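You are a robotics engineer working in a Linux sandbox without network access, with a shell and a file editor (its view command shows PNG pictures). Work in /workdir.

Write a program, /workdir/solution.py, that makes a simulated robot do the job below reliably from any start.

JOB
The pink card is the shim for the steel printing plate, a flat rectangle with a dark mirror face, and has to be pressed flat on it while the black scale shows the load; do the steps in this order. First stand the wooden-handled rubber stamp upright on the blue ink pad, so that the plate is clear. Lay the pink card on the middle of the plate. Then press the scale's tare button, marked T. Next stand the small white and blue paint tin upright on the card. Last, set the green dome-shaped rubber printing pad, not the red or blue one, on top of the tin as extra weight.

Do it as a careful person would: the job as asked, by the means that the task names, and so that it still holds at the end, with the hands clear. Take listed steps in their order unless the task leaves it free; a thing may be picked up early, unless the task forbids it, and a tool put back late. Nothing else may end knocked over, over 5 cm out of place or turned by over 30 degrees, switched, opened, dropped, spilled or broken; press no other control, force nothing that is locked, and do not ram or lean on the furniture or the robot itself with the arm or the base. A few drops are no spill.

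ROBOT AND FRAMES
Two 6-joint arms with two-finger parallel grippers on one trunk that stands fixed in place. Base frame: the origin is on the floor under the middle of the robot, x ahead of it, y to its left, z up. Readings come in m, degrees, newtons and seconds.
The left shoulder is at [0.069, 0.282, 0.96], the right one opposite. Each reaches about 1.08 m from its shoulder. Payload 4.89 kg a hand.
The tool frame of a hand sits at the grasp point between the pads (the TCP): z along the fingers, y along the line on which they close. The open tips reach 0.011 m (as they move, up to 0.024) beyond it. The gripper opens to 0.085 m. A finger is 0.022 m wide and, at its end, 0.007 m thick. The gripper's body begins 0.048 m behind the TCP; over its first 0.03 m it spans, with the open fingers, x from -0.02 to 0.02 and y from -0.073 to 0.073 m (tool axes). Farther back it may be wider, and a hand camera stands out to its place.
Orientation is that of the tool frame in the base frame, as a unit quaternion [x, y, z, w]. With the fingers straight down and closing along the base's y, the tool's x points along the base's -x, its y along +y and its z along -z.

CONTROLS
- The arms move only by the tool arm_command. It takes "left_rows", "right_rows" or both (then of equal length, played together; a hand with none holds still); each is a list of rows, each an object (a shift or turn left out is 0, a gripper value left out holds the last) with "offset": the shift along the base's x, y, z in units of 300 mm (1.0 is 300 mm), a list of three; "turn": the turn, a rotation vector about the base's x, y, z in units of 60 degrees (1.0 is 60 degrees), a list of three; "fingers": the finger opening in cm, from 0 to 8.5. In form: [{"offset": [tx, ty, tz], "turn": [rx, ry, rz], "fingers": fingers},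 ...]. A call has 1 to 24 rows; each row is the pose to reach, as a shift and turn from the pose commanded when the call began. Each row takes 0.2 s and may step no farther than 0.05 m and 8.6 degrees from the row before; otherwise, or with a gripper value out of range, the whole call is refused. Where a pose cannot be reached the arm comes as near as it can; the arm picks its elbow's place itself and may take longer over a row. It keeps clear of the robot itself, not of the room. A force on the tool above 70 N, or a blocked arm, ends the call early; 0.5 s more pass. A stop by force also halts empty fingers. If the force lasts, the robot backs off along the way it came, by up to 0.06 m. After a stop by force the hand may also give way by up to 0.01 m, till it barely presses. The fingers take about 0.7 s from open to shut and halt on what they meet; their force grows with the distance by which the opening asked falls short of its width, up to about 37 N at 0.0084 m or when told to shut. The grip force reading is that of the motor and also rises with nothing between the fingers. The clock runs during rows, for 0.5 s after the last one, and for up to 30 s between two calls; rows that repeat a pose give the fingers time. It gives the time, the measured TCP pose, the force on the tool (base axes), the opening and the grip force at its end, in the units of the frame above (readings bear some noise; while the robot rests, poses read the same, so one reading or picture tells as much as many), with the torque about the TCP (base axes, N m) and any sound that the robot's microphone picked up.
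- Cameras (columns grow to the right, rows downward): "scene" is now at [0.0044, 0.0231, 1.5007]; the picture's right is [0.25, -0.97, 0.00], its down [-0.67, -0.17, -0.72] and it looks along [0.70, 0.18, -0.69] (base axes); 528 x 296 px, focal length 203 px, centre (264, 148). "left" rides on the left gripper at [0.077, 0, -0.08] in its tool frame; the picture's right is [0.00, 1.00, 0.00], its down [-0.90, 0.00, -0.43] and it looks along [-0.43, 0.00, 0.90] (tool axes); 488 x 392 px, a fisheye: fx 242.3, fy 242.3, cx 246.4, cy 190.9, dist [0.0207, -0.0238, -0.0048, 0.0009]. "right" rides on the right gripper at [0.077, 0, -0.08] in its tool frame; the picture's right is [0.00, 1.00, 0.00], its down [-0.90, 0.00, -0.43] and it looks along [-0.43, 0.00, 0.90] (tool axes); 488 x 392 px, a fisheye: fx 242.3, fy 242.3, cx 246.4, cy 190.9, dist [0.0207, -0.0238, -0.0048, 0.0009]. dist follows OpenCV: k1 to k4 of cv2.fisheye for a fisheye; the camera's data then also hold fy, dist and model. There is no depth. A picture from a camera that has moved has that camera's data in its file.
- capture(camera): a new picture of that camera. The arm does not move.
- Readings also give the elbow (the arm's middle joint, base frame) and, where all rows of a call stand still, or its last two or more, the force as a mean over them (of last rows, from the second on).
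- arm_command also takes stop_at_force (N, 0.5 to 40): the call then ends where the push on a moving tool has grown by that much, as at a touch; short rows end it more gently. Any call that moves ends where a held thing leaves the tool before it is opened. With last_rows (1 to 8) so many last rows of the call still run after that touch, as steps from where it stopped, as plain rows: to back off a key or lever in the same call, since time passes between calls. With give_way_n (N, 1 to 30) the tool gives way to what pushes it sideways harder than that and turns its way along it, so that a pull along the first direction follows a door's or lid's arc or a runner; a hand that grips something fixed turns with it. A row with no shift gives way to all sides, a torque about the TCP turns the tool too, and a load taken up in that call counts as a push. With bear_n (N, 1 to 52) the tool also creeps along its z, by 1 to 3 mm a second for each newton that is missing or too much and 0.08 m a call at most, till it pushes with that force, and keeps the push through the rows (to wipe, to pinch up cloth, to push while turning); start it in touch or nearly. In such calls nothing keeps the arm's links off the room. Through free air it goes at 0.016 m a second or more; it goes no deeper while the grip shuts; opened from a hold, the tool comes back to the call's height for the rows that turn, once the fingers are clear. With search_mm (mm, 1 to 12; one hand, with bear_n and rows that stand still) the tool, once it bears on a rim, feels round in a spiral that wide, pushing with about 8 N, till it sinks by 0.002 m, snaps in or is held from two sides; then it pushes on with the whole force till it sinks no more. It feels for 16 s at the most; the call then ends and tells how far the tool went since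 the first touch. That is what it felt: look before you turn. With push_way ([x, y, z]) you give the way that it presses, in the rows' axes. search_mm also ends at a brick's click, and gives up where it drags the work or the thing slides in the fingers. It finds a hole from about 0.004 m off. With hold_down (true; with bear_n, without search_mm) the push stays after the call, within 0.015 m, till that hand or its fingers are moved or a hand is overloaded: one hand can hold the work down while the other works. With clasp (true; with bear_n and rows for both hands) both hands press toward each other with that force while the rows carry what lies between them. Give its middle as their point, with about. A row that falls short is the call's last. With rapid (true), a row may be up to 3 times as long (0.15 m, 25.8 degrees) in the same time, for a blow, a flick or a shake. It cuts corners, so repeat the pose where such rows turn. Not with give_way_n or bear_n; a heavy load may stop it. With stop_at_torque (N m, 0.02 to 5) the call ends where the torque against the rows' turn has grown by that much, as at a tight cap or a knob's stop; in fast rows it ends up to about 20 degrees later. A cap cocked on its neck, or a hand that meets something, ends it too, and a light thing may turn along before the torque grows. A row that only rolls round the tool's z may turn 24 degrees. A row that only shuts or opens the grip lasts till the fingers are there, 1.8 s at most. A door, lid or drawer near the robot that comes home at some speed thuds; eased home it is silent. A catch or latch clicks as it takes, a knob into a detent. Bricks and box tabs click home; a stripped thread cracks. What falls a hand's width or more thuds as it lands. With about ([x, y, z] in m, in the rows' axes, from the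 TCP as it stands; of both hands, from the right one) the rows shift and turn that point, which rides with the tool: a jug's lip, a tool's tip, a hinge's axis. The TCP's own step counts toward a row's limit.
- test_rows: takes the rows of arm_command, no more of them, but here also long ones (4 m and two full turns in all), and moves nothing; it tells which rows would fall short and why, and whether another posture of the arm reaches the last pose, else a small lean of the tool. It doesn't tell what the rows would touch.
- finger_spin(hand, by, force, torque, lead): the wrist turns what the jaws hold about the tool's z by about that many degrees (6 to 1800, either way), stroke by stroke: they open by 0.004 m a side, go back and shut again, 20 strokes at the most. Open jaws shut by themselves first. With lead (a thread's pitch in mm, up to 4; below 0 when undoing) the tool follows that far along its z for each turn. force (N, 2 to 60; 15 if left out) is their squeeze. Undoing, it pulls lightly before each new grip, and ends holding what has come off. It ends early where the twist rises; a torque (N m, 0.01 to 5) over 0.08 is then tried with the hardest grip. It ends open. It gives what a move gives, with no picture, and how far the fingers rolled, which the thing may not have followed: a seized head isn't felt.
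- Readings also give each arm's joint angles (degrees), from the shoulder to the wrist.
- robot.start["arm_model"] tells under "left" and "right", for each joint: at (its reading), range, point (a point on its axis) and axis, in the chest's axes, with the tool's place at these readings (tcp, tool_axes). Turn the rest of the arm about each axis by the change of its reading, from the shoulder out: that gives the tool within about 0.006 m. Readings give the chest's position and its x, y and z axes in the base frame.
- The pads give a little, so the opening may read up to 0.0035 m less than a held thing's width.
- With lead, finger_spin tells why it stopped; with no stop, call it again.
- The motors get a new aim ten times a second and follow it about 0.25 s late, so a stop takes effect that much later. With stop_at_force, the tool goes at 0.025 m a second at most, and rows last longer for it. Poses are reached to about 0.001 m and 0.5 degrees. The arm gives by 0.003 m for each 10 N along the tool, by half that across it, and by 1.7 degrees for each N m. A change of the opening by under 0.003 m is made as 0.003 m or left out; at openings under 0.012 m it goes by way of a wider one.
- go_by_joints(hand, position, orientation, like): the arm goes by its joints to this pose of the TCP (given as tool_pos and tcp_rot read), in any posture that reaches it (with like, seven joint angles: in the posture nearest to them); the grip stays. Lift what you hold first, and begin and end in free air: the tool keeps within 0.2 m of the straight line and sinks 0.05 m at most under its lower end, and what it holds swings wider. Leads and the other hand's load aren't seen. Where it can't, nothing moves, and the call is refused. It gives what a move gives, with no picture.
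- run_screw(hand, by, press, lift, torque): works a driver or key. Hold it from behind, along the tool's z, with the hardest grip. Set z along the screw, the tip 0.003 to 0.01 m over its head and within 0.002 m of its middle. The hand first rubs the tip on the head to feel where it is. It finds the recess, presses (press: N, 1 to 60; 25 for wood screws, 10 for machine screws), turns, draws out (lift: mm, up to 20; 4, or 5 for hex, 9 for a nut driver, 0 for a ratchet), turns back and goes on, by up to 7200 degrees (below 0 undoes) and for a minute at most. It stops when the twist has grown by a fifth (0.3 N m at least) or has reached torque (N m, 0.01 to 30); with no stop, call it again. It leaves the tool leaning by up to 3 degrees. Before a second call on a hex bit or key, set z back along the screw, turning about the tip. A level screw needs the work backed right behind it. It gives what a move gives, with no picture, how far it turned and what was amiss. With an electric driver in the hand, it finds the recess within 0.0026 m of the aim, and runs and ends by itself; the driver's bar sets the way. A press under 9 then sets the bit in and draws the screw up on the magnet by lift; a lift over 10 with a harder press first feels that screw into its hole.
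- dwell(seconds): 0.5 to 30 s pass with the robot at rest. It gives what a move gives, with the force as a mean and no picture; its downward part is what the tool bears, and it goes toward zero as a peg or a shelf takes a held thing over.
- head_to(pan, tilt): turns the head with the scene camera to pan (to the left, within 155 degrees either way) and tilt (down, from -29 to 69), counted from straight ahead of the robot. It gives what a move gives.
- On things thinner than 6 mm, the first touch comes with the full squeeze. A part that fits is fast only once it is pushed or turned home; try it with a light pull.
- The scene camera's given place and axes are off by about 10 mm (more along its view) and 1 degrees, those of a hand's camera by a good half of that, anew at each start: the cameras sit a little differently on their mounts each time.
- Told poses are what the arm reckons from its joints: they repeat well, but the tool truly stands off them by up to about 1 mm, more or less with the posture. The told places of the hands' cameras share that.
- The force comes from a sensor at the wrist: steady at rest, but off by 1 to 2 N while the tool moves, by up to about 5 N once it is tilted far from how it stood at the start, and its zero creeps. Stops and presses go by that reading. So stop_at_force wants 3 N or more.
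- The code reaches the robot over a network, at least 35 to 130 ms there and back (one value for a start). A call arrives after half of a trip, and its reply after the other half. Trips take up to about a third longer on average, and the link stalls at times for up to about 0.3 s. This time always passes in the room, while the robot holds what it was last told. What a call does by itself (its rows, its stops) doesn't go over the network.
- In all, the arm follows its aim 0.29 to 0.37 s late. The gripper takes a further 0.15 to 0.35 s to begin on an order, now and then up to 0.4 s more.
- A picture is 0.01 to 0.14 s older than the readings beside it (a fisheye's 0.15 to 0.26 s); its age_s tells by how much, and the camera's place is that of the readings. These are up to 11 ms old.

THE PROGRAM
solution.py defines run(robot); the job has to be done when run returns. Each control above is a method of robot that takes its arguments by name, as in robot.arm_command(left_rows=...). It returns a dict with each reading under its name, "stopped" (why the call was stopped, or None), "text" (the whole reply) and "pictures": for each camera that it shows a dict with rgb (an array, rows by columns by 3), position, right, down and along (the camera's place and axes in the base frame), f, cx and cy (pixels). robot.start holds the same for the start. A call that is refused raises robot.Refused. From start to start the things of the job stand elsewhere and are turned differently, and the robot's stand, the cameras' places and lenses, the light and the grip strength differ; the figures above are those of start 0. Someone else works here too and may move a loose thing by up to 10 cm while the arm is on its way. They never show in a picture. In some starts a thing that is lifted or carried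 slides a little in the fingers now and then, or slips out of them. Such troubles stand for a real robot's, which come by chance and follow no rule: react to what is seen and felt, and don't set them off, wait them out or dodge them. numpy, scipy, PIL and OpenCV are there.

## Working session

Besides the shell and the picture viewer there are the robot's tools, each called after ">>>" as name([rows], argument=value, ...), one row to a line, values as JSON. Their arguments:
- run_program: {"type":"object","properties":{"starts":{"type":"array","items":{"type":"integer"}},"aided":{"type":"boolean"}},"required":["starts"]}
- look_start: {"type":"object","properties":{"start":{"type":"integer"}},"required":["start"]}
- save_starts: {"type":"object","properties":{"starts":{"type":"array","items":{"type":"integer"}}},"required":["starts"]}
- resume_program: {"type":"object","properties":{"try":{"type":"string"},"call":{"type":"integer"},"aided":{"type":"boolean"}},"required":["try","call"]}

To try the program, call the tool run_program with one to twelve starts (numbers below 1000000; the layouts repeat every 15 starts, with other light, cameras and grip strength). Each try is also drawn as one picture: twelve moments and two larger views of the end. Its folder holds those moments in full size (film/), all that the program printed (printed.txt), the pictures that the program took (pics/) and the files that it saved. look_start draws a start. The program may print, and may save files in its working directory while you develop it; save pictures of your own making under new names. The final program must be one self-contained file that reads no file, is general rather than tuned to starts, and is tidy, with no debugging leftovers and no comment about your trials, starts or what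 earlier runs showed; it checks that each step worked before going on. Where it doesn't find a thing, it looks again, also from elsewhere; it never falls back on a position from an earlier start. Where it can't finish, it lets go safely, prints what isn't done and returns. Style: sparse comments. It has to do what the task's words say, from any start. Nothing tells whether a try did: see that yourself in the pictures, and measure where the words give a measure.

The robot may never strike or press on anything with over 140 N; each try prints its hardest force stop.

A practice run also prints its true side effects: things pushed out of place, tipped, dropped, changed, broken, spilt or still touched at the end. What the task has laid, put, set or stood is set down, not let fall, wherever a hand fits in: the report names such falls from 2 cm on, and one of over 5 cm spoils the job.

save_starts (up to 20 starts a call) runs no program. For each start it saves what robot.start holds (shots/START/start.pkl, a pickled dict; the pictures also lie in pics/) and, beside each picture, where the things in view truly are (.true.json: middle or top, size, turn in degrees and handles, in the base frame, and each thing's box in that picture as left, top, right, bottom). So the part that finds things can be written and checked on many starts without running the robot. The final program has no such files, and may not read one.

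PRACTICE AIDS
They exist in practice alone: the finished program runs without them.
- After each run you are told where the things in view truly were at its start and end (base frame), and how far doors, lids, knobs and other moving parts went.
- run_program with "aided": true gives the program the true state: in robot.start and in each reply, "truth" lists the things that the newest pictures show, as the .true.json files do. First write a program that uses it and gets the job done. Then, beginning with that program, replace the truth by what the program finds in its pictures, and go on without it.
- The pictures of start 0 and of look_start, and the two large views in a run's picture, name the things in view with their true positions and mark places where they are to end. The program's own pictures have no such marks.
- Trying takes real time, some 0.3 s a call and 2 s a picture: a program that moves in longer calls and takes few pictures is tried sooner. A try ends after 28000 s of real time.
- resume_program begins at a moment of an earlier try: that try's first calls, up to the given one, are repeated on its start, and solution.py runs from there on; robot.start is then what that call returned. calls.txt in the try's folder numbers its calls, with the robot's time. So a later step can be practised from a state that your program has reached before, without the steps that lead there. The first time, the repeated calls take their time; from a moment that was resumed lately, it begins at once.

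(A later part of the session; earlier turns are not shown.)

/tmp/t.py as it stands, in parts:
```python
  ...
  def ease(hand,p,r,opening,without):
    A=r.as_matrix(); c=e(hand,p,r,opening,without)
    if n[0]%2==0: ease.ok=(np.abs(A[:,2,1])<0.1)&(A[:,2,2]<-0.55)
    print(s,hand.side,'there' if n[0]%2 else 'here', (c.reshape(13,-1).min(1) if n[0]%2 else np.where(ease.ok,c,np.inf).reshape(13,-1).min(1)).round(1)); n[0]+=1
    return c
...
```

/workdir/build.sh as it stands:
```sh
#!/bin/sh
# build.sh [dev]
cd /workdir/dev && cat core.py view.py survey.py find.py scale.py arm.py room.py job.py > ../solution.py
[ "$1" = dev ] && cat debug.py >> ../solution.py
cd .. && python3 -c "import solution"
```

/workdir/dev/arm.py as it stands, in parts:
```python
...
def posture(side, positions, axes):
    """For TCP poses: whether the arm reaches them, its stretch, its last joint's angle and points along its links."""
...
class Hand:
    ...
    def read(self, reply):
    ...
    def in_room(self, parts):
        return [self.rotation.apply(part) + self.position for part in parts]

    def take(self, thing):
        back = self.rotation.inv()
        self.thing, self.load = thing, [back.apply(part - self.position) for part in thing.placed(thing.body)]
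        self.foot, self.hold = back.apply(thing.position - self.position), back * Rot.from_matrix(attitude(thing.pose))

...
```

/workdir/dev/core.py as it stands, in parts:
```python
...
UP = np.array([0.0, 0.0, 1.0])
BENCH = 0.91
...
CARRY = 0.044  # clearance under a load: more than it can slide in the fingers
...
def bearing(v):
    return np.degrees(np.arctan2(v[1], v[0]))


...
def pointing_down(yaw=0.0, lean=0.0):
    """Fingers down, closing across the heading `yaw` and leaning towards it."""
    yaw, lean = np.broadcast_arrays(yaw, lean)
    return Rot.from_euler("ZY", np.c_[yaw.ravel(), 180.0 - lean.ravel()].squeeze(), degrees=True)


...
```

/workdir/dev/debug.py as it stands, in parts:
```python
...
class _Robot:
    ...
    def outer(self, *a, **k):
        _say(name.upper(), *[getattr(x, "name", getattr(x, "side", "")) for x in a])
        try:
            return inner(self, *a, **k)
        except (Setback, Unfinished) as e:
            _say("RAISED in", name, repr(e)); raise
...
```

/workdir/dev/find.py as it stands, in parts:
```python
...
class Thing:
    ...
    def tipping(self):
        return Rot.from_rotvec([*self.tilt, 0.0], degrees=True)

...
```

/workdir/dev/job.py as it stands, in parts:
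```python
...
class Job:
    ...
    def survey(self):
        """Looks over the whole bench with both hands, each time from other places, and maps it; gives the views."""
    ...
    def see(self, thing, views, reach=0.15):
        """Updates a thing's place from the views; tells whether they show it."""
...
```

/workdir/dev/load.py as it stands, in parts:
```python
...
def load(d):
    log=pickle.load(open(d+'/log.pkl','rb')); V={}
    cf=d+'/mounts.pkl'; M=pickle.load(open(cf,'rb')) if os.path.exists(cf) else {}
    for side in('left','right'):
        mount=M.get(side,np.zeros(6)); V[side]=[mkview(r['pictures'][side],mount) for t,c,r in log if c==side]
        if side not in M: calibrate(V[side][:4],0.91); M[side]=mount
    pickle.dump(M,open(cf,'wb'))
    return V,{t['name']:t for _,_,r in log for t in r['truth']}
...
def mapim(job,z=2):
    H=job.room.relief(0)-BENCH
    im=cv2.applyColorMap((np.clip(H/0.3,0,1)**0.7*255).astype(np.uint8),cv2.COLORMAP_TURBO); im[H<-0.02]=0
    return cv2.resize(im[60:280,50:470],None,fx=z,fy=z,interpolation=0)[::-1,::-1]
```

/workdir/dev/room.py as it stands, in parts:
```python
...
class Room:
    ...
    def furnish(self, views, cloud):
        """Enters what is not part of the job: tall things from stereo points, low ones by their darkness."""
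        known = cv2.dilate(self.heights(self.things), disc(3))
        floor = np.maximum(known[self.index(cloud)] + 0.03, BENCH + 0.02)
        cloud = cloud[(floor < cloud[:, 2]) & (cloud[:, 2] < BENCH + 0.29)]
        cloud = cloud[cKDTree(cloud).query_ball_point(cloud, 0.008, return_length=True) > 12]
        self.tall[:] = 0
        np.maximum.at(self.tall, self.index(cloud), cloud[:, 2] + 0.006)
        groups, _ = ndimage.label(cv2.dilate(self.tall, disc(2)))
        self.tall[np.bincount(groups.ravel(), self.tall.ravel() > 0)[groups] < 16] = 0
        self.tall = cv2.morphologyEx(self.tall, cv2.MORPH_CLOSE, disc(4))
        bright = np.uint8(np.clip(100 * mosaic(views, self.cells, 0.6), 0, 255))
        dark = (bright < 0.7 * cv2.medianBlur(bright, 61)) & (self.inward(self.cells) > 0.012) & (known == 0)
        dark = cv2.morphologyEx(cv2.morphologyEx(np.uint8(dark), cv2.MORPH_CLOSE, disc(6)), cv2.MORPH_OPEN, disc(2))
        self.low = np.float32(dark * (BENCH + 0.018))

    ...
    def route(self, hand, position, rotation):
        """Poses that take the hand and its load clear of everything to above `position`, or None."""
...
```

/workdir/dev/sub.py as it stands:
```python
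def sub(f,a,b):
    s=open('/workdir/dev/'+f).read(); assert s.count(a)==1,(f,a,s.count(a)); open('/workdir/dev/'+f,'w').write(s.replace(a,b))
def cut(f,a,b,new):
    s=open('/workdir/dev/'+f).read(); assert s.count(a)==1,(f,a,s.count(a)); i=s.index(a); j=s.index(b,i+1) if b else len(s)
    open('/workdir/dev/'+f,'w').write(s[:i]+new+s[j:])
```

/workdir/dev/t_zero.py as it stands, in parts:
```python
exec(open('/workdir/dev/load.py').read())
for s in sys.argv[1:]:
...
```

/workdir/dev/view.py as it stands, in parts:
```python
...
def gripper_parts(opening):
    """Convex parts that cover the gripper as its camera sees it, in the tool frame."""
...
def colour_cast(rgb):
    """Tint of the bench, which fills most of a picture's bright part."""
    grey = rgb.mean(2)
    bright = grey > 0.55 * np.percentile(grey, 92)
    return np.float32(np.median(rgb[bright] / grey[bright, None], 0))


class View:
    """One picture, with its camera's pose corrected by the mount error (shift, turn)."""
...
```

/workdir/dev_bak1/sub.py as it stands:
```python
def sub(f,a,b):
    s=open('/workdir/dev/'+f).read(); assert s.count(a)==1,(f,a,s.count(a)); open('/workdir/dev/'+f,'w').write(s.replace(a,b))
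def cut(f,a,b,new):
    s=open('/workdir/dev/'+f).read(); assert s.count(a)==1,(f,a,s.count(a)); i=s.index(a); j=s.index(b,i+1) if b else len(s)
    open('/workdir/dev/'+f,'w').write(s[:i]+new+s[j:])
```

View /workdir/runs/019_start104/film.png

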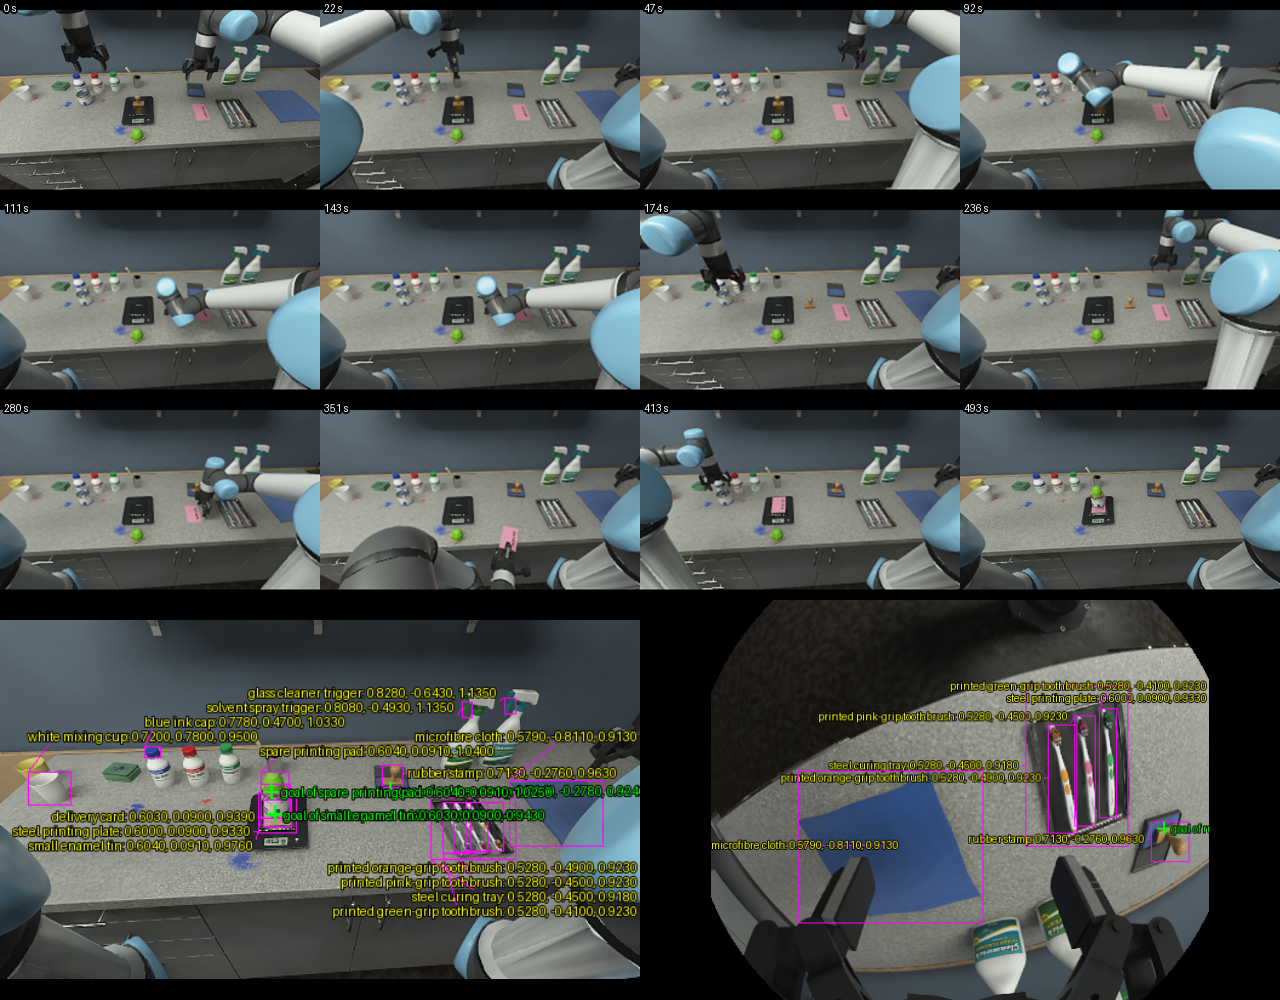

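View /workdir/runs/019_start111/film.png

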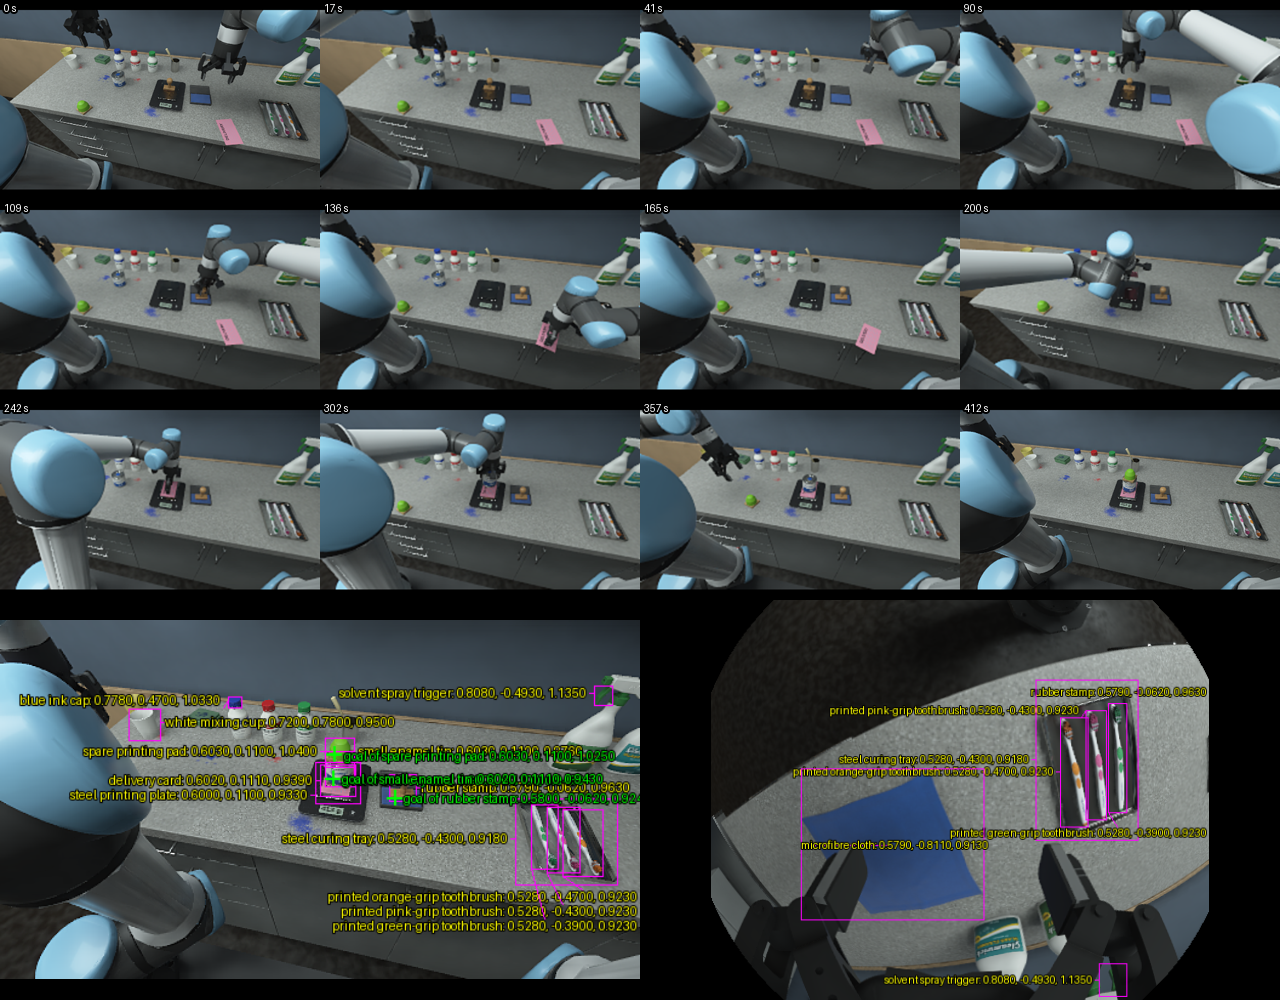

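```bash
cd /workdir && cp solution.py final_v1.py && ls runs/019_start104 runs/019_start104/pics | head -80; head -c 6000 runs/019_start104/calls.txt
```

```text
runs/019_start104:
calls.txt
film
film.png
pics
printed.txt
solution.py

runs/019_start104/pics:
000_left.json
000_left.png
000_right.json
000_right.png
000_scene.json
000_scene.png
005_left.json
005_left.png
008_left.json
008_left.png
012_left.json
012_left.png
015_left.json
015_left.png
019_left.json
019_left.png
023_left.json
023_left.png
026_left.json
026_left.png
031_right.json
031_right.png
035_right.json
035_right.png
038_right.json
038_right.png
042_right.json
042_right.png
045_right.json
045_right.png
049_right.json
049_right.png
052_right.json
052_right.png
057_right.json
057_right.png
065_right.json
065_right.png
070_right.json
070_right.png
081_right.json
081_right.png
086_right.json
086_right.png
092_right.json
092_right.png
097_right.json
097_right.png
111_left.json
111_left.png
115_left.json
115_left.png
118_left.json
118_left.png
121_left.json
121_left.png
125_left.json
125_left.png
128_left.json
128_left.png
131_left.json
131_left.png
138_right.json
138_right.png
142_right.json
142_right.png
145_right.json
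145_right.png
149_right.json
149_right.png
154_right.json
1 2.9 s arm_command
2 4.8 s arm_command
3 5.9 s dwell
4 6.0 s capture
5 7.3 s arm_command
6 8.4 s dwell
7 8.6 s capture
8 10.6 s arm_command
9 11.7 s dwell
10 11.9 s capture
11 13.1 s arm_command
12 14.2 s dwell
13 14.4 s capture
14 16.8 s arm_command
15 17.9 s dwell
16 18.1 s capture
17 20.9 s arm_command
18 22.1 s dwell
19 22.2 s capture
20 23.6 s arm_command
21 24.7 s dwell
22 24.8 s capture
23 35.5 s arm_command
24 37.8 s arm_command
25 38.9 s dwell
26 39.0 s capture
27 40.3 s arm_command
28 41.5 s dwell
29 41.6 s capture
30 43.6 s arm_command
31 44.7 s dwell
32 44.8 s capture
33 46.2 s arm_command
34 47.3 s dwell
35 47.4 s capture
36 49.8 s arm_command
37 51.0 s dwell
38 51.1 s capture
39 53.9 s arm_command
40 55.0 s dwell
41 55.2 s capture
42 56.4 s arm_command
43 57.5 s dwell
44 57.6 s capture
45 81.1 s arm_command
46 82.0 s arm_command
47 83.1 s dwell
48 83.2 s capture
49 86.0 s arm_command
50 86.9 s arm_command
51 91.4 s arm_command
52 92.3 s arm_command
53 93.5 s dwell
54 93.6 s capture
55 94.9 s arm_command
56 97.6 s arm_command
57 98.7 s dwell
58 98.8 s capture
59 101.2 s arm_command
60 103.5 s arm_command
61 106.4 s arm_command
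62 108.7 s arm_command
63 110.9 s arm_command
64 112.8 s arm_command
65 114.3 s arm_command
66 115.4 s dwell
67 115.5 s capture
68 117.7 s arm_command
69 120.7 s arm_command
70 121.8 s dwell
71 121.9 s capture
72 124.8 s arm_command
73 127.8 s arm_command
74 128.6 s arm_command
75 129.8 s dwell
76 129.9 s capture
77 131.0 s arm_command
78 133.7 s arm_command
79 134.8 s dwell
80 135.0 s capture
81 137.2 s arm_command
82 139.3 s arm_command
83 140.2 s arm_command
84 142.5 s arm_command
85 144.8 s arm_command
86 146.7 s arm_command
87 148.2 s arm_command
88 153.9 s arm_command
89 155.6 s arm_command
90 158.8 s arm_command
91 159.9 s dwell
92 160.1 s capture
93 161.7 s arm_command
94 162.9 s dwell
95 163.0 s capture
96 166.5 s arm_command
97 167.6 s dwell
98 167.7 s capture
99 169.4 s arm_command
100 170.5 s dwell
101 170.7 s capture
102 173.9 s arm_command
103 175.1 s dwell
104 175.2 s capture
105 178.8 s arm_command
106 179.9 s dwell
107 180.1 s capture
108 181.7 s arm_command
109 182.8 s dwell
110 182.9 s capture
111 190.3 s arm_command
112 191.6 s arm_command
113 193.5 s arm_command
114 197.0 s arm_command
115 198.2 s dwell
116 198.4 s capture
117 200.1 s arm_command
118 201.2 s dwell
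119 201.4 s capture
120 204.8 s arm_command
121 205.9 s dwell
122 206.1 s capture
123 207.7 s arm_command
124 208.6 s arm_command
125 209.7 s dwell
126 209.8 s capture
127 210.9 s arm_command
128 214.0 s arm_command
129 215.1 s dwell
130 215.2 s capture
131 218.9 s arm_command
132 220.0 s dwell
133 220.1 s capture
134 221.8 s arm_command
135 222.9 s dwell
136 223.0 s capture
137 235.5 s arm_command
138 236.4 s arm_command
139 237.6 s dwell
140 237.7 s capture
141 240.4 s arm_command
142 243.5 s arm_command
143 244.6 s dwell
144 244.8 s capture
145 245.9 s arm_command
146 248.8 s arm_command
147 249.9 s dwell
148 250.1 s capture
149 252.2 s arm_command
150 253.7 s arm_command
151 256.6 s arm_command
152 257.8 s dwell
153 257.9 s capture
154 260.4 s arm_command
155 262.6 s arm_command
156 264.5 s arm_command
157 266.0 s arm_command
158 267.1 s dwell
159 267.2 s capture
160 270.8 s arm_command
161 274.6 s arm_command
162 275.7 s dwell
163 275.8 s capture
164 279.9 s arm_command
165 281.1 s dwell
166 281.2 s capture
167 283.3 s arm_command
168 286.3 s arm_command
169 287.2 s arm_command
170 288.3 s dwell
171 288.5 s capture
172 292.4 s arm_command
173 293.5 s dwell
174 293.7 s capture
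175 295.0 s arm_command
176 296.9 s arm_command
177 302.4 s arm_command
178 303.9 s arm_command
179 305.6 s arm_command
180 306.8 s dwell
181 306.9 s capture
182 310.2 s arm_command
183 311.3 s dwell
184 311.5 s capture
185 315.5 s arm_command
186 316.6 s dwell
187 316.7 s capture
188 318.1 s arm_command
189 320.2 s arm_command
190 322.5 s arm_command
191 324.2 s arm_command
192 325.3 s dwell
193 325.4 s capture
194 331.4 s arm_command
195 332.3 s arm_command
196 334.4 s arm_command
197 340.0 s arm_command
198 343.9 s arm_command
199 344.8 s arm_command
200 345.9 s dwell
201 346.1 s capture
202 348.1 s arm_command
203 350.9 s arm_command
204 352.6 s arm_command
205 355.4 s arm_command
206 357.2 s arm_command
207 359.0 s arm_command
208 363.7 s arm_command
209 365.2 s arm_command
210 366.3 s dwell
211 366.4 s capture
212 370.1 s arm_command
213 371.0 s arm_command
214 373.1 s arm_command
215 377.0 s arm_command
216 379.6 s arm_command
217 381.3 s arm_command
218 382.5 s dwell
219 382.6 s capture
220 383.9 s dwell
221 384.1 s capture
222 386.6 s arm_command
223 392.1 s arm_command
224 393.6 s arm_command
225 394.8 s dwell
226 394.9 s capture
227 398.8 s arm_command
228 401.3 s arm_command
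229 402.8 s arm_command
230 403.9 s dwell
231 404.0 s capture
232 407.1 s arm_command
233 412.2 s arm_command
234 413.1 s arm_command
235 414.3 s dwell
236 414.4 s capture
237 415.4 s arm_command
238 418.3 s arm_command
239 419.4 s dwell
240 419.6 s capture
241 421.8 s arm_command
242 423.7 s arm_command
243 428.3 s arm_command
244 429.4 s dwell
245 429.5 s capture
246 432.0 s arm_command
247 434.0 s arm_command
248 435.7 s arm_command
249 437.2 s arm_command
250 438.3 s dwell
251 438.4 s capture
252 442.5 s arm_command
253 443.4 s arm_command
254 444.5 s dwell
255 444.6 s capture
256 445.8 s arm_command
257 448.4 s arm_command
258 449.6 s dwell
259 449.7 s capture
260 451.8 s arm_command
261 453.6 s arm_command
262 457.1 s arm_command
263 458.2 s dwell
264 458.4 s capture
265 460.3 s arm_command
266 461.4 s dwell
267 461.5 s capture
268 463.4 s arm_command
269 465.7 s arm_command
270 467.6 s arm_command
271 469.6 s arm_command
272 471.1 s arm_command
273 472.2 s dwell
274 472.3 s capture
275 478.2 s arm_command
276 479.9 s arm_command
277 485.5 s arm_command
278 486.6 s dwell
279 486.7 s capture
280 492.5 s arm_command
```

```bash
cd /workdir && ./build.sh dev && cat dev/debug.py dev/load.py
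```

```text
# ---------------- development logging (not part of the final file)
import pickle, time, traceback
_LOG, _STATE = [], {"truth": {}, "n": 0, "t": 0}
_NAMES = {"stamp": "rubber stamp", "ink pad": "stamp pad", "card": "delivery card", "tin": "small enamel tin",
          "green pad": "spare printing pad", "scale": "steel printing plate"}
np.set_printoptions(precision=4, suppress=True, linewidth=200)
_OUT = open("log.txt", "w")
def _say(*a):
    print("%3d %5.1f" % (_STATE["n"], _STATE["t"]), *a, file=_OUT, flush=True)
class _Robot:
    def __init__(s, robot):
        s._r, s.start, s.Refused = robot, robot.start, robot.Refused
    def __getattr__(s, name):
        def call(**kw):
            r = getattr(s._r, name)(**kw)
            _STATE["n"] += 1; _STATE["t"] = r.get("clock", _STATE["t"])
            if name == "capture":
                _STATE["truth"] = {t["name"]: t for t in r.get("truth", [])}
            elif name == "arm_command":
                side = "left" if "left_rows" in kw else "right"
                extra = [l for l in r["text"].split("\n") if "sound" in l or "heard" in l]
                _say("  cmd", side, len(kw[side + "_rows"]), {k: v for k, v in kw.items() if "rows" not in k}, r[side + "_tool_pos"], "F", r[side + "_ft_force"], "T", r[side + "_ft_torque"],
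                     "op", r[side + "_opening"], r[side + "_finger_force"], "STOP " + r["stopped"] if r["stopped"] else "", *extra)
            return r
        return call
_look = Hand.look
def _look2(self):
    v = _look(self)
    _LOG.append(dict(n=_STATE["n"], side=self.side, picture=v.picture, mount=self.mount, cast=self.cast, gripper=v.gripper, truth=_STATE["truth"],
                     position=self.position, quat=self.rotation.as_quat(), opening=self.opening, load=self.thing and self.thing.name))
    _say("  look", self.side, len(_LOG) - 1)
    t = self.thing and _STATE["truth"].get(_NAMES[self.thing.name])
    if t: _say("HELD", self.thing.name, "true-TCP", (np.array(t["centre"]) - self.position).round(3), "tilt", t.get("tilt"))
    return v
Hand.look = _look2
_see = Job.see
def _see2(self, thing, views, *a, _f=_see, **k):
    t0 = time.process_time(); ok = _f(self, thing, views, *a, **k)
    t = _STATE["truth"].get(_NAMES[thing.name]) if len(views) == 1 else next((l["truth"][_NAMES[thing.name]] for l in _LOG[::-1] if _NAMES[thing.name] in l["truth"]), None)
    err = ""
    if t and thing.position is not None:
        c = np.array(t.get("centre", t.get("top")))
        err = "err %s %.1f true %s tilt %s" % (((thing.placed([(np.vstack(thing.body)[:,2].max())/2*UP])[0] - c)[:2] * 1000).round(1), wrap(thing.yaw - t["yaw"] + 90 * (thing.name == "scale"), 180) if thing.period or thing.name == "scale" else 0, c, t.get("tilt"))
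    _say("SEE" if _f is _see else "SEE_FALLEN", thing.name, ok, thing.position, round(float(thing.yaw), 1), thing.tilt.round() if thing.tilt.any() else "", err, "%.1fs" % (time.process_time() - t0))
    return ok
Job.see = _see2
_sf = Job.see_fallen
Job.see_fallen = lambda *a, **k: _see2(*a, _f=_sf, **k)
def _trace(name):
    inner = getattr(Job, name)
    def outer(self, *a, **k):
        _say(name.upper(), *[getattr(x, "name", getattr(x, "side", "")) for x in a])
        try:
            return inner(self, *a, **k)
        except (Setback, Unfinished) as e:
            _say("RAISED in", name, repr(e)); raise
    setattr(Job, name, outer)
for _n in ("survey", "find", "pick", "put", "slide", "pinch", "lay", "tare", "let_go", "stand", "lay_card", "set_aside"):
    if hasattr(Job, _n): _trace(_n)
_init = Job.__init__
def _init2(self, robot):
    _init(self, robot); _STATE["job"] = self
Job.__init__ = _init2
_run = run
def run(robot):
    t0 = time.time()
    try:
        _run(_Robot(robot))
    finally:
        job = _STATE["job"]
        room = job.room and dict(tall=job.room.tall, low=job.room.low, slope=job.room.slope, offset=job.room.offset)
        pickle.dump(dict(looks=_LOG, room=room), open("log.pkl", "wb"))
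        print("calls %d, looks %d, clock %.0f, real %.0f" % (_STATE["n"], len(_LOG), _STATE["t"], time.time() - t0))
import sys,glob,pickle,time,os
exec(''.join(open('/workdir/dev/'+f+'.py').read() for f in ('core','view','survey','find','scale','arm','room','job') if os.path.exists('/workdir/dev/'+f+'.py')))
np.set_printoptions(precision=4,suppress=True,linewidth=200)
def mkview(pic,mount,op=0.085):
    A=np.array([pic[k] for k in('right','down','along')]).T
    C=np.array([[0,1,0],[-0.9033,0,-0.4289],[-0.4289,0,0.9033]]).T
    R=A@C.T; p=pic['position']-R@[0.0766,0,-0.08]
    return View(pic,mount,[g@R.T+p for g in gripper_parts(op)])
def load(d):
    log=pickle.load(open(d+'/log.pkl','rb')); V={}
    cf=d+'/mounts.pkl'; M=pickle.load(open(cf,'rb')) if os.path.exists(cf) else {}
    for side in('left','right'):
        mount=M.get(side,np.zeros(6)); V[side]=[mkview(r['pictures'][side],mount) for t,c,r in log if c==side]
        if side not in M: calibrate(V[side][:4],0.91); M[side]=mount
    pickle.dump(M,open(cf,'wb'))
    return V,{t['name']:t for _,_,r in log for t in r['truth']}
def looks(d):
    if not d.startswith('runs'): d=sorted(glob.glob('/workdir/runs/*_start'+d))[-1]
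    L=pickle.load(open(d+'/log.pkl','rb'))
    C={}
    for l in L['looks']: l['view']=View(l['picture'],l['mount'],C.setdefault(l['side'],colour_cast(l['picture']['rgb'])),l['gripper'])
    return L['looks'],L['room']
def crop(v,p,r=0.06,n=130,col=None,parts=None):
    c=v.project(p); s=max(np.linalg.norm(v.project(p+d)-c) for d in np.eye(3)*r); s=int(min(s,300)); c=np.clip(c,-200,700).astype(int)
    cut=lambda im: cv2.resize(cv2.copyMakeBorder(im,600,600,600,600,0)[600+c[1]-s:600+c[1]+s,600+c[0]-s:600+c[0]+s],(n,n),interpolation=cv2.INTER_LINEAR)
    im=cut(np.ascontiguousarray(v.rgb[:,:,::-1]))
    if col:
        d=v.draw(parts) if parts else v.open_sight*0
        im=np.vstack([im,cut(np.dstack([(1-v.open_sight)*160,d*255,v.coloured(col)*255]).astype(np.uint8))])
    return im
def sheet(ims,cols,out='/workdir/v/a.png'):
    ims=list(ims)+[ims[0]*0]*(-len(ims)%cols)
    cv2.imwrite(out,np.vstack([np.hstack(ims[i:i+cols]) for i in range(0,len(ims),cols)]))

NAMES={"stamp": "rubber stamp", "ink pad": "stamp pad", "card": "delivery card", "tin": "small enamel tin","green pad": "spare printing pad", "scale": "steel printing plate"}
class Fake:
    start={s+k:v for s in('left','right') for k,v in(('_tool_pos',[0.42,0.62*SIDES[s],1.17]),('_tcp_rot',pointing_down(20*SIDES[s]).as_quat()),('_opening',0.085),('_ft_force',[0,0,0]))}|dict(stopped=None,text='')
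def state(d,n):
    """job as it truly stood at call n, room as the run mapped it"""
    L,R=looks(d); job=Job(Fake); room=Room.__new__(Room); room.things=job.things; room.slope,room.offset=R['slope'],R['offset']
    room.cells=grid(room.LOW,room.HIGH,BENCH,room.CELL); inw=room.inward(room.cells)
    room.bare=np.float32(np.select([inw<-0.004,inw>room.DEPTH],[0.7,2.0],BENCH)); room.tall,room.low=R['tall'],R['low']; job.room=room
    for l in L:
        if l['n']>n: break
        for t in job.things:
            tr=l['truth'].get(NAMES[t.name])
            if tr:
                t.position=at_height(tr.get('centre',tr.get('top')),tr['foot_top_z'][0] if 'foot_top_z' in tr else BENCH); t.yaw=tr['yaw']
                if t.name=='scale': t.position[2]=PLATE_TOP; t.yaw-=90
        last=l
    job.hand=h=job.hands[last['side']=='right']; h.position,h.rotation,h.opening,h.mount=last['position'],Rot.from_quat(last['quat']),last['opening'],last['mount']
    return job,L
def mapim(job,z=2):
    H=job.room.relief(0)-BENCH
    im=cv2.applyColorMap((np.clip(H/0.3,0,1)**0.7*255).astype(np.uint8),cv2.COLORMAP_TURBO); im[H<-0.02]=0
    return cv2.resize(im[60:280,50:470],None,fx=z,fy=z,interpolation=0)[::-1,::-1]
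```

>>> run_program(starts=[104,119], aided=true)

```text
start 104: the program ran to its end; ended at 338 s after 183 calls; force stops 0; side effects: none; picture: runs/020_start104/film.png
truly, at the start (base frame, m): rubber stamp middle [0.6, 0.09, 0.977], turned 90.0 degrees; stamp pad top [0.714, -0.278, 0.924], turned -100.0 degrees; delivery card middle [0.549, -0.265, 0.911], turned 179.0 degrees; steel printing plate middle [0.6, 0.09, 0.933], turned 90.0 degrees; ink scale tare button middle [0.492, 0.035, 0.929], slid to -0.0 (shut 0.0, open 0.002); small enamel tin middle [0.672, 0.413, 0.946], turned 99.0 degrees; spare printing pad middle [0.405, 0.088, 0.938], turned 119.0 degrees; printed green-grip toothbrush middle [0.528, -0.41, 0.923], turned 178.0 degrees; ink pad middle [0.75, -0.284, 0.918], turned -100.0 degrees; thinner cap middle [0.788, 0.25, 1.033], turned -96.0 degrees; ink scale middle [0.578, 0.09, 0.919], turned -90.0 degrees; printed pink-grip toothbrush middle [0.528, -0.45, 0.923], turned 180.0 degrees; red ink cap middle [0.778, 0.36, 1.033], turned -82.0 degrees; steel curing tray middle [0.528, -0.45, 0.918], turned 90.0 degrees; printed orange-grip toothbrush middle [0.528, -0.49, 0.923], turned -178.0 degrees; thinner bottle middle [0.788, 0.25, 0.974], turned -96.0 degrees
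truly, at the end (base frame, m): rubber stamp middle [0.714, -0.277, 0.963], turned 85.0 degrees; stamp pad top [0.714, -0.278, 0.924], turned -100.0 degrees; delivery card middle [0.601, 0.089, 0.939], turned 180.0 degrees; steel printing plate middle [0.6, 0.09, 0.933], turned 90.0 degrees; ink scale tare button middle [0.492, 0.035, 0.929], slid to -0.0 (shut 0.0, open 0.002); small enamel tin middle [0.602, 0.091, 0.976], turned 97.0 degrees; spare printing pad middle [0.601, 0.092, 1.04], turned 120.0 degrees; printed orange-grip toothbrush middle [0.528, -0.49, 0.923], turned -178.0 degrees; printed pink-grip toothbrush middle [0.528, -0.45, 0.923], turned 180.0 degrees; steel curing tray middle [0.528, -0.45, 0.918], turned 90.0 degrees; printed green-grip toothbrush middle [0.528, -0.41, 0.923], turned 178.0 degrees; microfibre cloth middle [0.579, -0.811, 0.913], its own corners [[0.444, -0.673, 0.913], [0.44, -0.937, 0.913], [0.707, -0.944, 0.913], [0.71, -0.681, 0.914]], 100% lying open; white mixing cup middle [0.72, 0.78, 0.95], turned 90.0 degrees; solvent spray trigger middle [0.808, -0.493, 1.135], turned to -0.0 degrees (shut 0.0, open 20.0); blue ink cap middle [0.778, 0.47, 1.033], turned -90.0 degrees; glass cleaner trigger middle [0.828, -0.643, 1.135], turned to -0.0 degrees (shut 0.0, open 20.0)
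truly, parts that move: ink scale tare button slides from 0 (shut) to 2 (open) mm: -0 at the start, -0 to 1.4 on the way, -0 at the end; solvent spray trigger turns from 0 (shut) to 20 (open) degrees: -0 at the start, -0 to -0 on the way, -0 at the end; glass cleaner trigger turns from 0 (shut) to 20 (open) degrees: -0 at the start, -0 to -0 on the way, -0 at the end; top ink bench drawer slides from 0 (shut) to 475 (open) mm: 0 at the start, 0 to 0 on the way, 0 at the end
calls 183, looks 41, clock 338, real 708

start 119: the program ran to its end; ended at 362 s after 190 calls; force stops 0; side effects: none; picture: runs/020_start119/film.png
truly, at the start (base frame, m): rubber stamp middle [0.6, 0.09, 0.977], turned 90.0 degrees; stamp pad top [0.714, -0.278, 0.924], turned -100.0 degrees; delivery card middle [0.549, -0.265, 0.911], turned 179.0 degrees; steel printing plate middle [0.6, 0.09, 0.933], turned 90.0 degrees; ink scale tare button middle [0.492, 0.035, 0.929], slid to -0.0 (shut 0.0, open 0.002); small enamel tin middle [0.672, 0.413, 0.946], turned 99.0 degrees; spare printing pad middle [0.405, 0.088, 0.938], turned 119.0 degrees; red ink cap middle [0.778, 0.36, 1.033], turned -82.0 degrees; thinner cap middle [0.788, 0.25, 1.033], turned -96.0 degrees; blue ink cap middle [0.778, 0.47, 1.033], turned -90.0 degrees; red ink bottle middle [0.778, 0.36, 0.974], turned -82.0 degrees; thinner bottle middle [0.788, 0.25, 0.974], turned -96.0 degrees; ink scale middle [0.578, 0.09, 0.919], turned -90.0 degrees; blue ink bottle middle [0.778, 0.47, 0.974], turned -90.0 degrees; stirring stick middle [0.818, 0.13, 0.988], turned 90.0 degrees; printed green-grip toothbrush middle [0.528, -0.41, 0.923], turned 178.0 degrees
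truly, at the end (base frame, m): rubber stamp middle [0.714, -0.277, 0.963], turned 82.0 degrees; stamp pad top [0.714, -0.278, 0.924], turned -100.0 degrees; delivery card middle [0.601, 0.089, 0.939], turned -180.0 degrees; steel printing plate middle [0.6, 0.09, 0.933], turned 90.0 degrees; ink scale tare button middle [0.492, 0.035, 0.929], slid to -0.0 (shut 0.0, open 0.002); small enamel tin middle [0.603, 0.089, 0.976], turned 99.0 degrees; spare printing pad middle [0.602, 0.09, 1.04], turned 119.0 degrees; printed orange-grip toothbrush middle [0.528, -0.49, 0.923], turned -178.0 degrees; printed pink-grip toothbrush middle [0.528, -0.45, 0.923], turned 180.0 degrees; steel curing tray middle [0.528, -0.45, 0.918], turned 90.0 degrees; printed green-grip toothbrush middle [0.528, -0.41, 0.923], turned 178.0 degrees; microfibre cloth middle [0.579, -0.811, 0.913], its own corners [[0.444, -0.673, 0.913], [0.44, -0.937, 0.913], [0.707, -0.944, 0.913], [0.71, -0.681, 0.914]], 100% lying open; white mixing cup middle [0.72, 0.78, 0.95], turned 90.0 degrees; solvent spray trigger middle [0.808, -0.493, 1.135], turned to -0.0 degrees (shut 0.0, open 20.0); glass cleaner trigger middle [0.828, -0.643, 1.135], turned to -0.0 degrees (shut 0.0, open 20.0); blue ink cap middle [0.778, 0.47, 1.033], turned -90.0 degrees
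truly, parts that move: ink scale tare button slides from 0 (shut) to 2 (open) mm: -0 at the start, -0 to 1.4 on the way, -0 at the end; solvent spray trigger turns from 0 (shut) to 20 (open) degrees: -0 at the start, -0 to -0 on the way, -0 at the end; glass cleaner trigger turns from 0 (shut) to 20 (open) degrees: -0 at the start, -0 to -0 on the way, -0 at the end; top ink bench drawer slides from 0 (shut) to 475 (open) mm: 0 at the start, 0 to 0 on the way, 0 at the end
the card is not where it was
calls 190, looks 44, clock 362, real 705
```

```bash
cd /workdir && cat > dev/t_replay.py <<'E'
exec(open('/workdir/dev/load.py').read())
import json
from PIL import Image
def pics(d):
    out=[]
    for f in sorted(glob.glob(d+'/pics/*.json'))[3:]:
        j=json.load(open(f)); j={k:np.array(v) if isinstance(v,list) else v for k,v in j.items()}
        j['rgb']=np.array(Image.open(f[:-4]+'png').convert('RGB')); out.append((os.path.basename(f)[:-5],j))
    return out
C=np.array([[0,1,0],[-0.9033,0,-0.4289],[-0.4289,0,0.9033]]).T
def tool(pic):
    R=np.array([pic[k] for k in('right','down','along')]).T@C.T
    return pic['position']-R@[0.0766,0,-0.08],Rot.from_matrix(R)
def replay(d):
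    P=pics(d); job=Job(Fake); it=iter(P)
    def look(hand):
        name,pic=next(it); assert name.endswith(hand.side),name
        hand.position,hand.rotation=tool(pic)
        if hand.cast is None: hand.cast=colour_cast(pic['rgb'])
        return View(pic,hand.mount,hand.cast,hand.in_room(gripper_parts(hand.opening)))
    Hand.look=look
    tr=Job.travel; Job.travel=lambda s,h,*a,**k:setattr(s,'hand',h)
    job.survey(); Job.travel=tr
    return job,P
E
cat > dev/t_104.py <<'E'
exec(open('/workdir/dev/t_replay.py').read())
job,P=replay('/workdir/runs/019_start104')
for t in job.things: print(t.name,t.pose)
for n,p in P[14:21]:
    a,R=tool(p); print(n,a,R.apply(UP),bearing(R.apply([-1,0,0])))
cv2.imwrite('/workdir/v/a.png',mapim(job))
pickle.dump((job.room.tall,job.room.low),open('/tmp/r104.pkl','wb'))
E
python3 dev/t_104.py
```

```text
scale [0.5999 0.0913 0.938  0.123  0.     0.    ]
ink pad [ 0.7125 -0.2763  0.91   79.9422  0.      0.    ]
card [ 0.549  -0.2644  0.91   -0.7252  0.      0.    ]
stamp [ 0.5993  0.0918  0.938  90.1685  0.      0.    ]
tin [0.6704 0.4137 0.91   0.     0.     0.    ]
green pad [0.4044 0.0893 0.91   0.     0.     0.    ]
057_right [ 0.6575 -0.2754  1.0746] [ 0.344   0.0008 -0.939 ] 0.0352192271909056
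065_right [0.599  0.0929 1.07  ] [ 0.6057 -0.1629 -0.7789] -15.030091388719248
070_right [0.5978 0.0921 0.9995] [ 0.6056 -0.1629 -0.7789] -15.072232996310538
081_right [ 0.5994 -0.0912  1.0412] [ 0.606  -0.1689 -0.7773] -15.412109257704111
086_right [ 0.657  -0.2766  1.0746] [ 0.3425  0.0045 -0.9395] 0.2481328485622043
092_right [ 0.6006 -0.0896  1.0422] [ 0.6113 -0.1596 -0.7751] -15.119176516260957
097_right [ 0.6006 -0.0894  0.9721] [ 0.611  -0.1667 -0.7739] -14.742290523516072
```

```bash
cd /workdir && cat >> dev/t_104.py <<'E'
h=job.hands[1]; job.hand=h
job.see(job.felt,[View(P[14][1],h.mount,h.cast,[])])
print('felt',job.felt.pose)
h.position,h.rotation=tool(P[16][1]); h.opening=0.0326
h.take(job.stamp); thing,support=job.stamp,job.felt
turns = support.yaw - thing.yaw + np.array([0, 180])
rotations = Rot.from_rotvec(np.outer(turns, UP), degrees=True) * thing.tipping.inv() * h.rotation
positions = support.top - rotations.apply(h.foot)
print(positions, job.room.ease(h, positions, rotations, 0.065, [thing]))
print(posture('right',positions,rotations.as_matrix())[:3])
for i in range(2): print(job.room.route(h, positions[i] + CARRY * UP, rotations[i]) is not None)
lean,yaw=np.meshgrid(np.arange(-78,79,13),np.arange(-45,46,15),indexing='ij')
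for hand in job.hands:
  print(job.room.ease(hand, support.top+0.062*UP, pointing_down(yaw+turns[0],lean),0.065,[thing]).reshape(yaw.shape).round(1))
E
python3 dev/t_104.py | tail -32
```

```text
felt [ 0.7116 -0.2766  0.91   80.388   0.      0.    ]
[[ 0.7101 -0.2761  0.9855]
 [ 0.7132 -0.2772  0.9855]] [2.0247    inf]
(array([ True,  True]), array([0.4803, 0.7551]), array([  26.7315, -163.4726]))
False
False
[[inf inf inf inf inf inf inf]
 [inf inf inf inf inf inf inf]
 [inf inf inf inf inf inf inf]
 [inf inf inf inf inf inf inf]
 [inf inf inf inf inf inf inf]
 [inf inf inf inf inf inf inf]
 [inf inf inf inf inf inf inf]
 [inf inf inf inf inf inf inf]
 [inf inf inf inf inf inf inf]
 [2.  5.  2.  5.3 inf inf inf]
 [inf 0.5 2.  2.  5.6 inf inf]
 [inf inf 2.  2.  5.5 inf inf]
 [inf inf inf inf inf inf inf]]
[[inf inf inf inf inf inf inf]
 [inf inf inf inf inf inf inf]
 [inf inf inf inf inf inf inf]
 [inf inf inf inf inf inf inf]
 [inf inf inf inf inf inf inf]
 [inf inf inf inf inf inf inf]
 [inf inf inf inf inf inf inf]
 [inf inf inf inf inf inf inf]
 [inf inf inf inf inf inf inf]
 [2.1 5.1 2.  5.  5.  inf inf]
 [2.1 0.6 2.  2.  5.  inf inf]
 [2.1 0.5 2.  inf inf inf inf]
 [inf inf inf inf inf inf inf]]
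```

View /workdir/v/a.png

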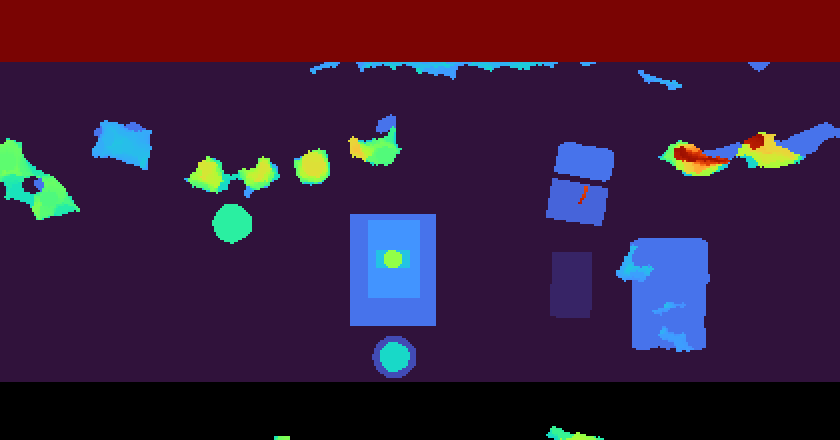

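```bash
cd /workdir && cat > dev/t_maps.py <<'E'
exec(open('/workdir/dev/t_replay.py').read())
d=sys.argv[1]
job,P=replay(d)
im=np.ascontiguousarray(mapim(job,1)); cv2.putText(im,d[-3:],(3,215),0,0.5,(255,255,255))
cv2.imwrite('/tmp/map_%s.png'%d.split('start')[-1],im)
E
nproc; ls -d runs/019_start* | OMP_NUM_THREADS=1 xargs -P 4 -n1 python3 dev/t_maps.py; python3 - <<'E'
import cv2,glob,numpy as np
ims=[cv2.imread(f) for f in sorted(glob.glob('/tmp/map_1*.png'))]
cv2.imwrite('/workdir/v/a.png',np.vstack([np.hstack(ims[i:i+3]) for i in range(0,12,3)]))
E
```

```text
2
```

View /workdir/v/a.png

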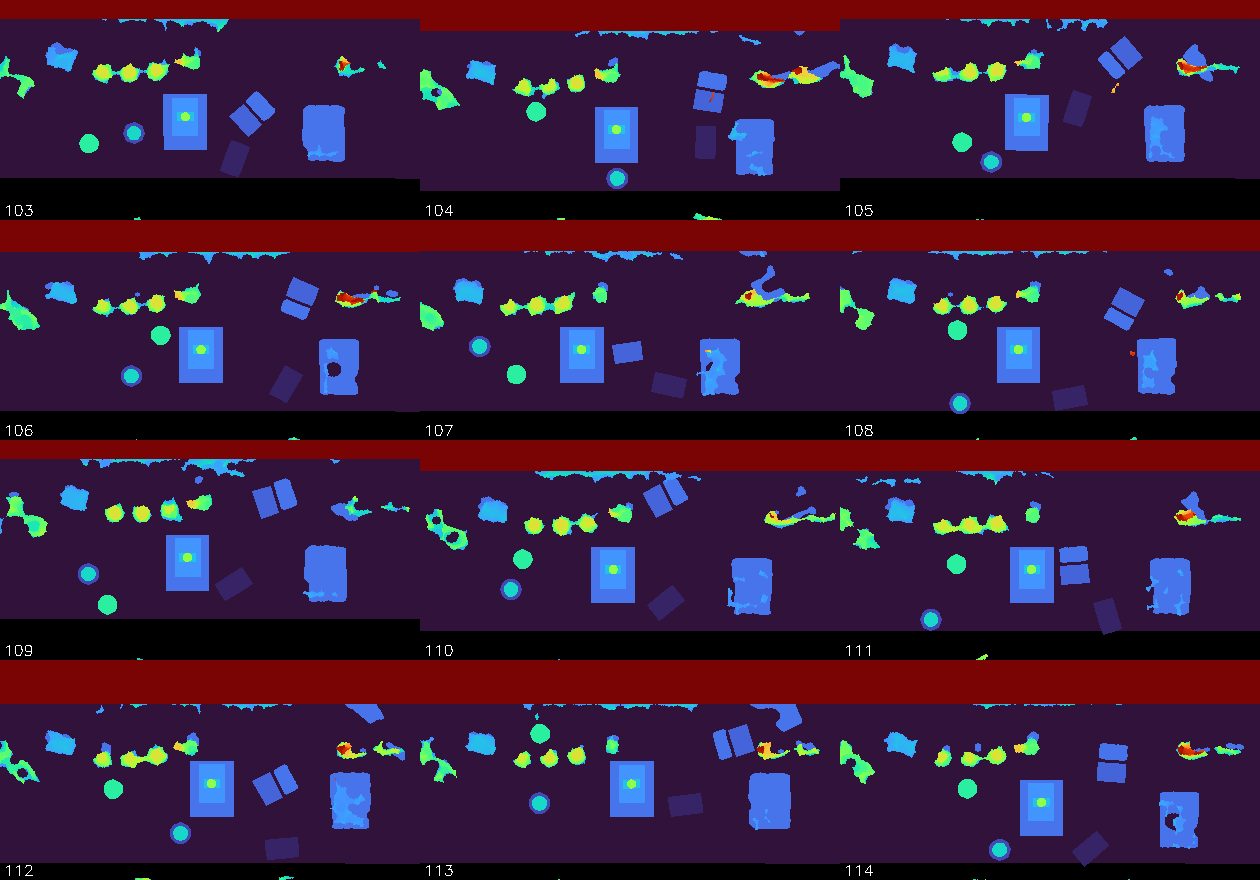

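```bash
cd /workdir && python3 - <<'E'
exec(open('dev/sub.py').read())
sub('room.py','''        self.tall[:] = 0
''','''        trunks = cKDTree(cloud[np.abs(cloud[:, 2] - BENCH - 0.085) < 0.035, :2])
        borne = trunks.query_ball_point(cloud[:, :2], 0.07, return_length=True) > 30
        cloud = cloud[borne | (cloud[:, 2] < BENCH + 0.12)]
        self.tall[:] = 0
''')
E
ls -d runs/019_start* | OMP_NUM_THREADS=1 xargs -P 2 -n1 python3 dev/t_maps.py; python3 - <<'E'
import cv2,glob,numpy as np
ims=[cv2.imread(f) for f in sorted(glob.glob('/tmp/map_1*.png'))]
cv2.imwrite('/workdir/v/a.png',np.vstack([np.hstack(ims[i:i+3]) for i in range(0,12,3)]))
E
```

```text
(no output)
```

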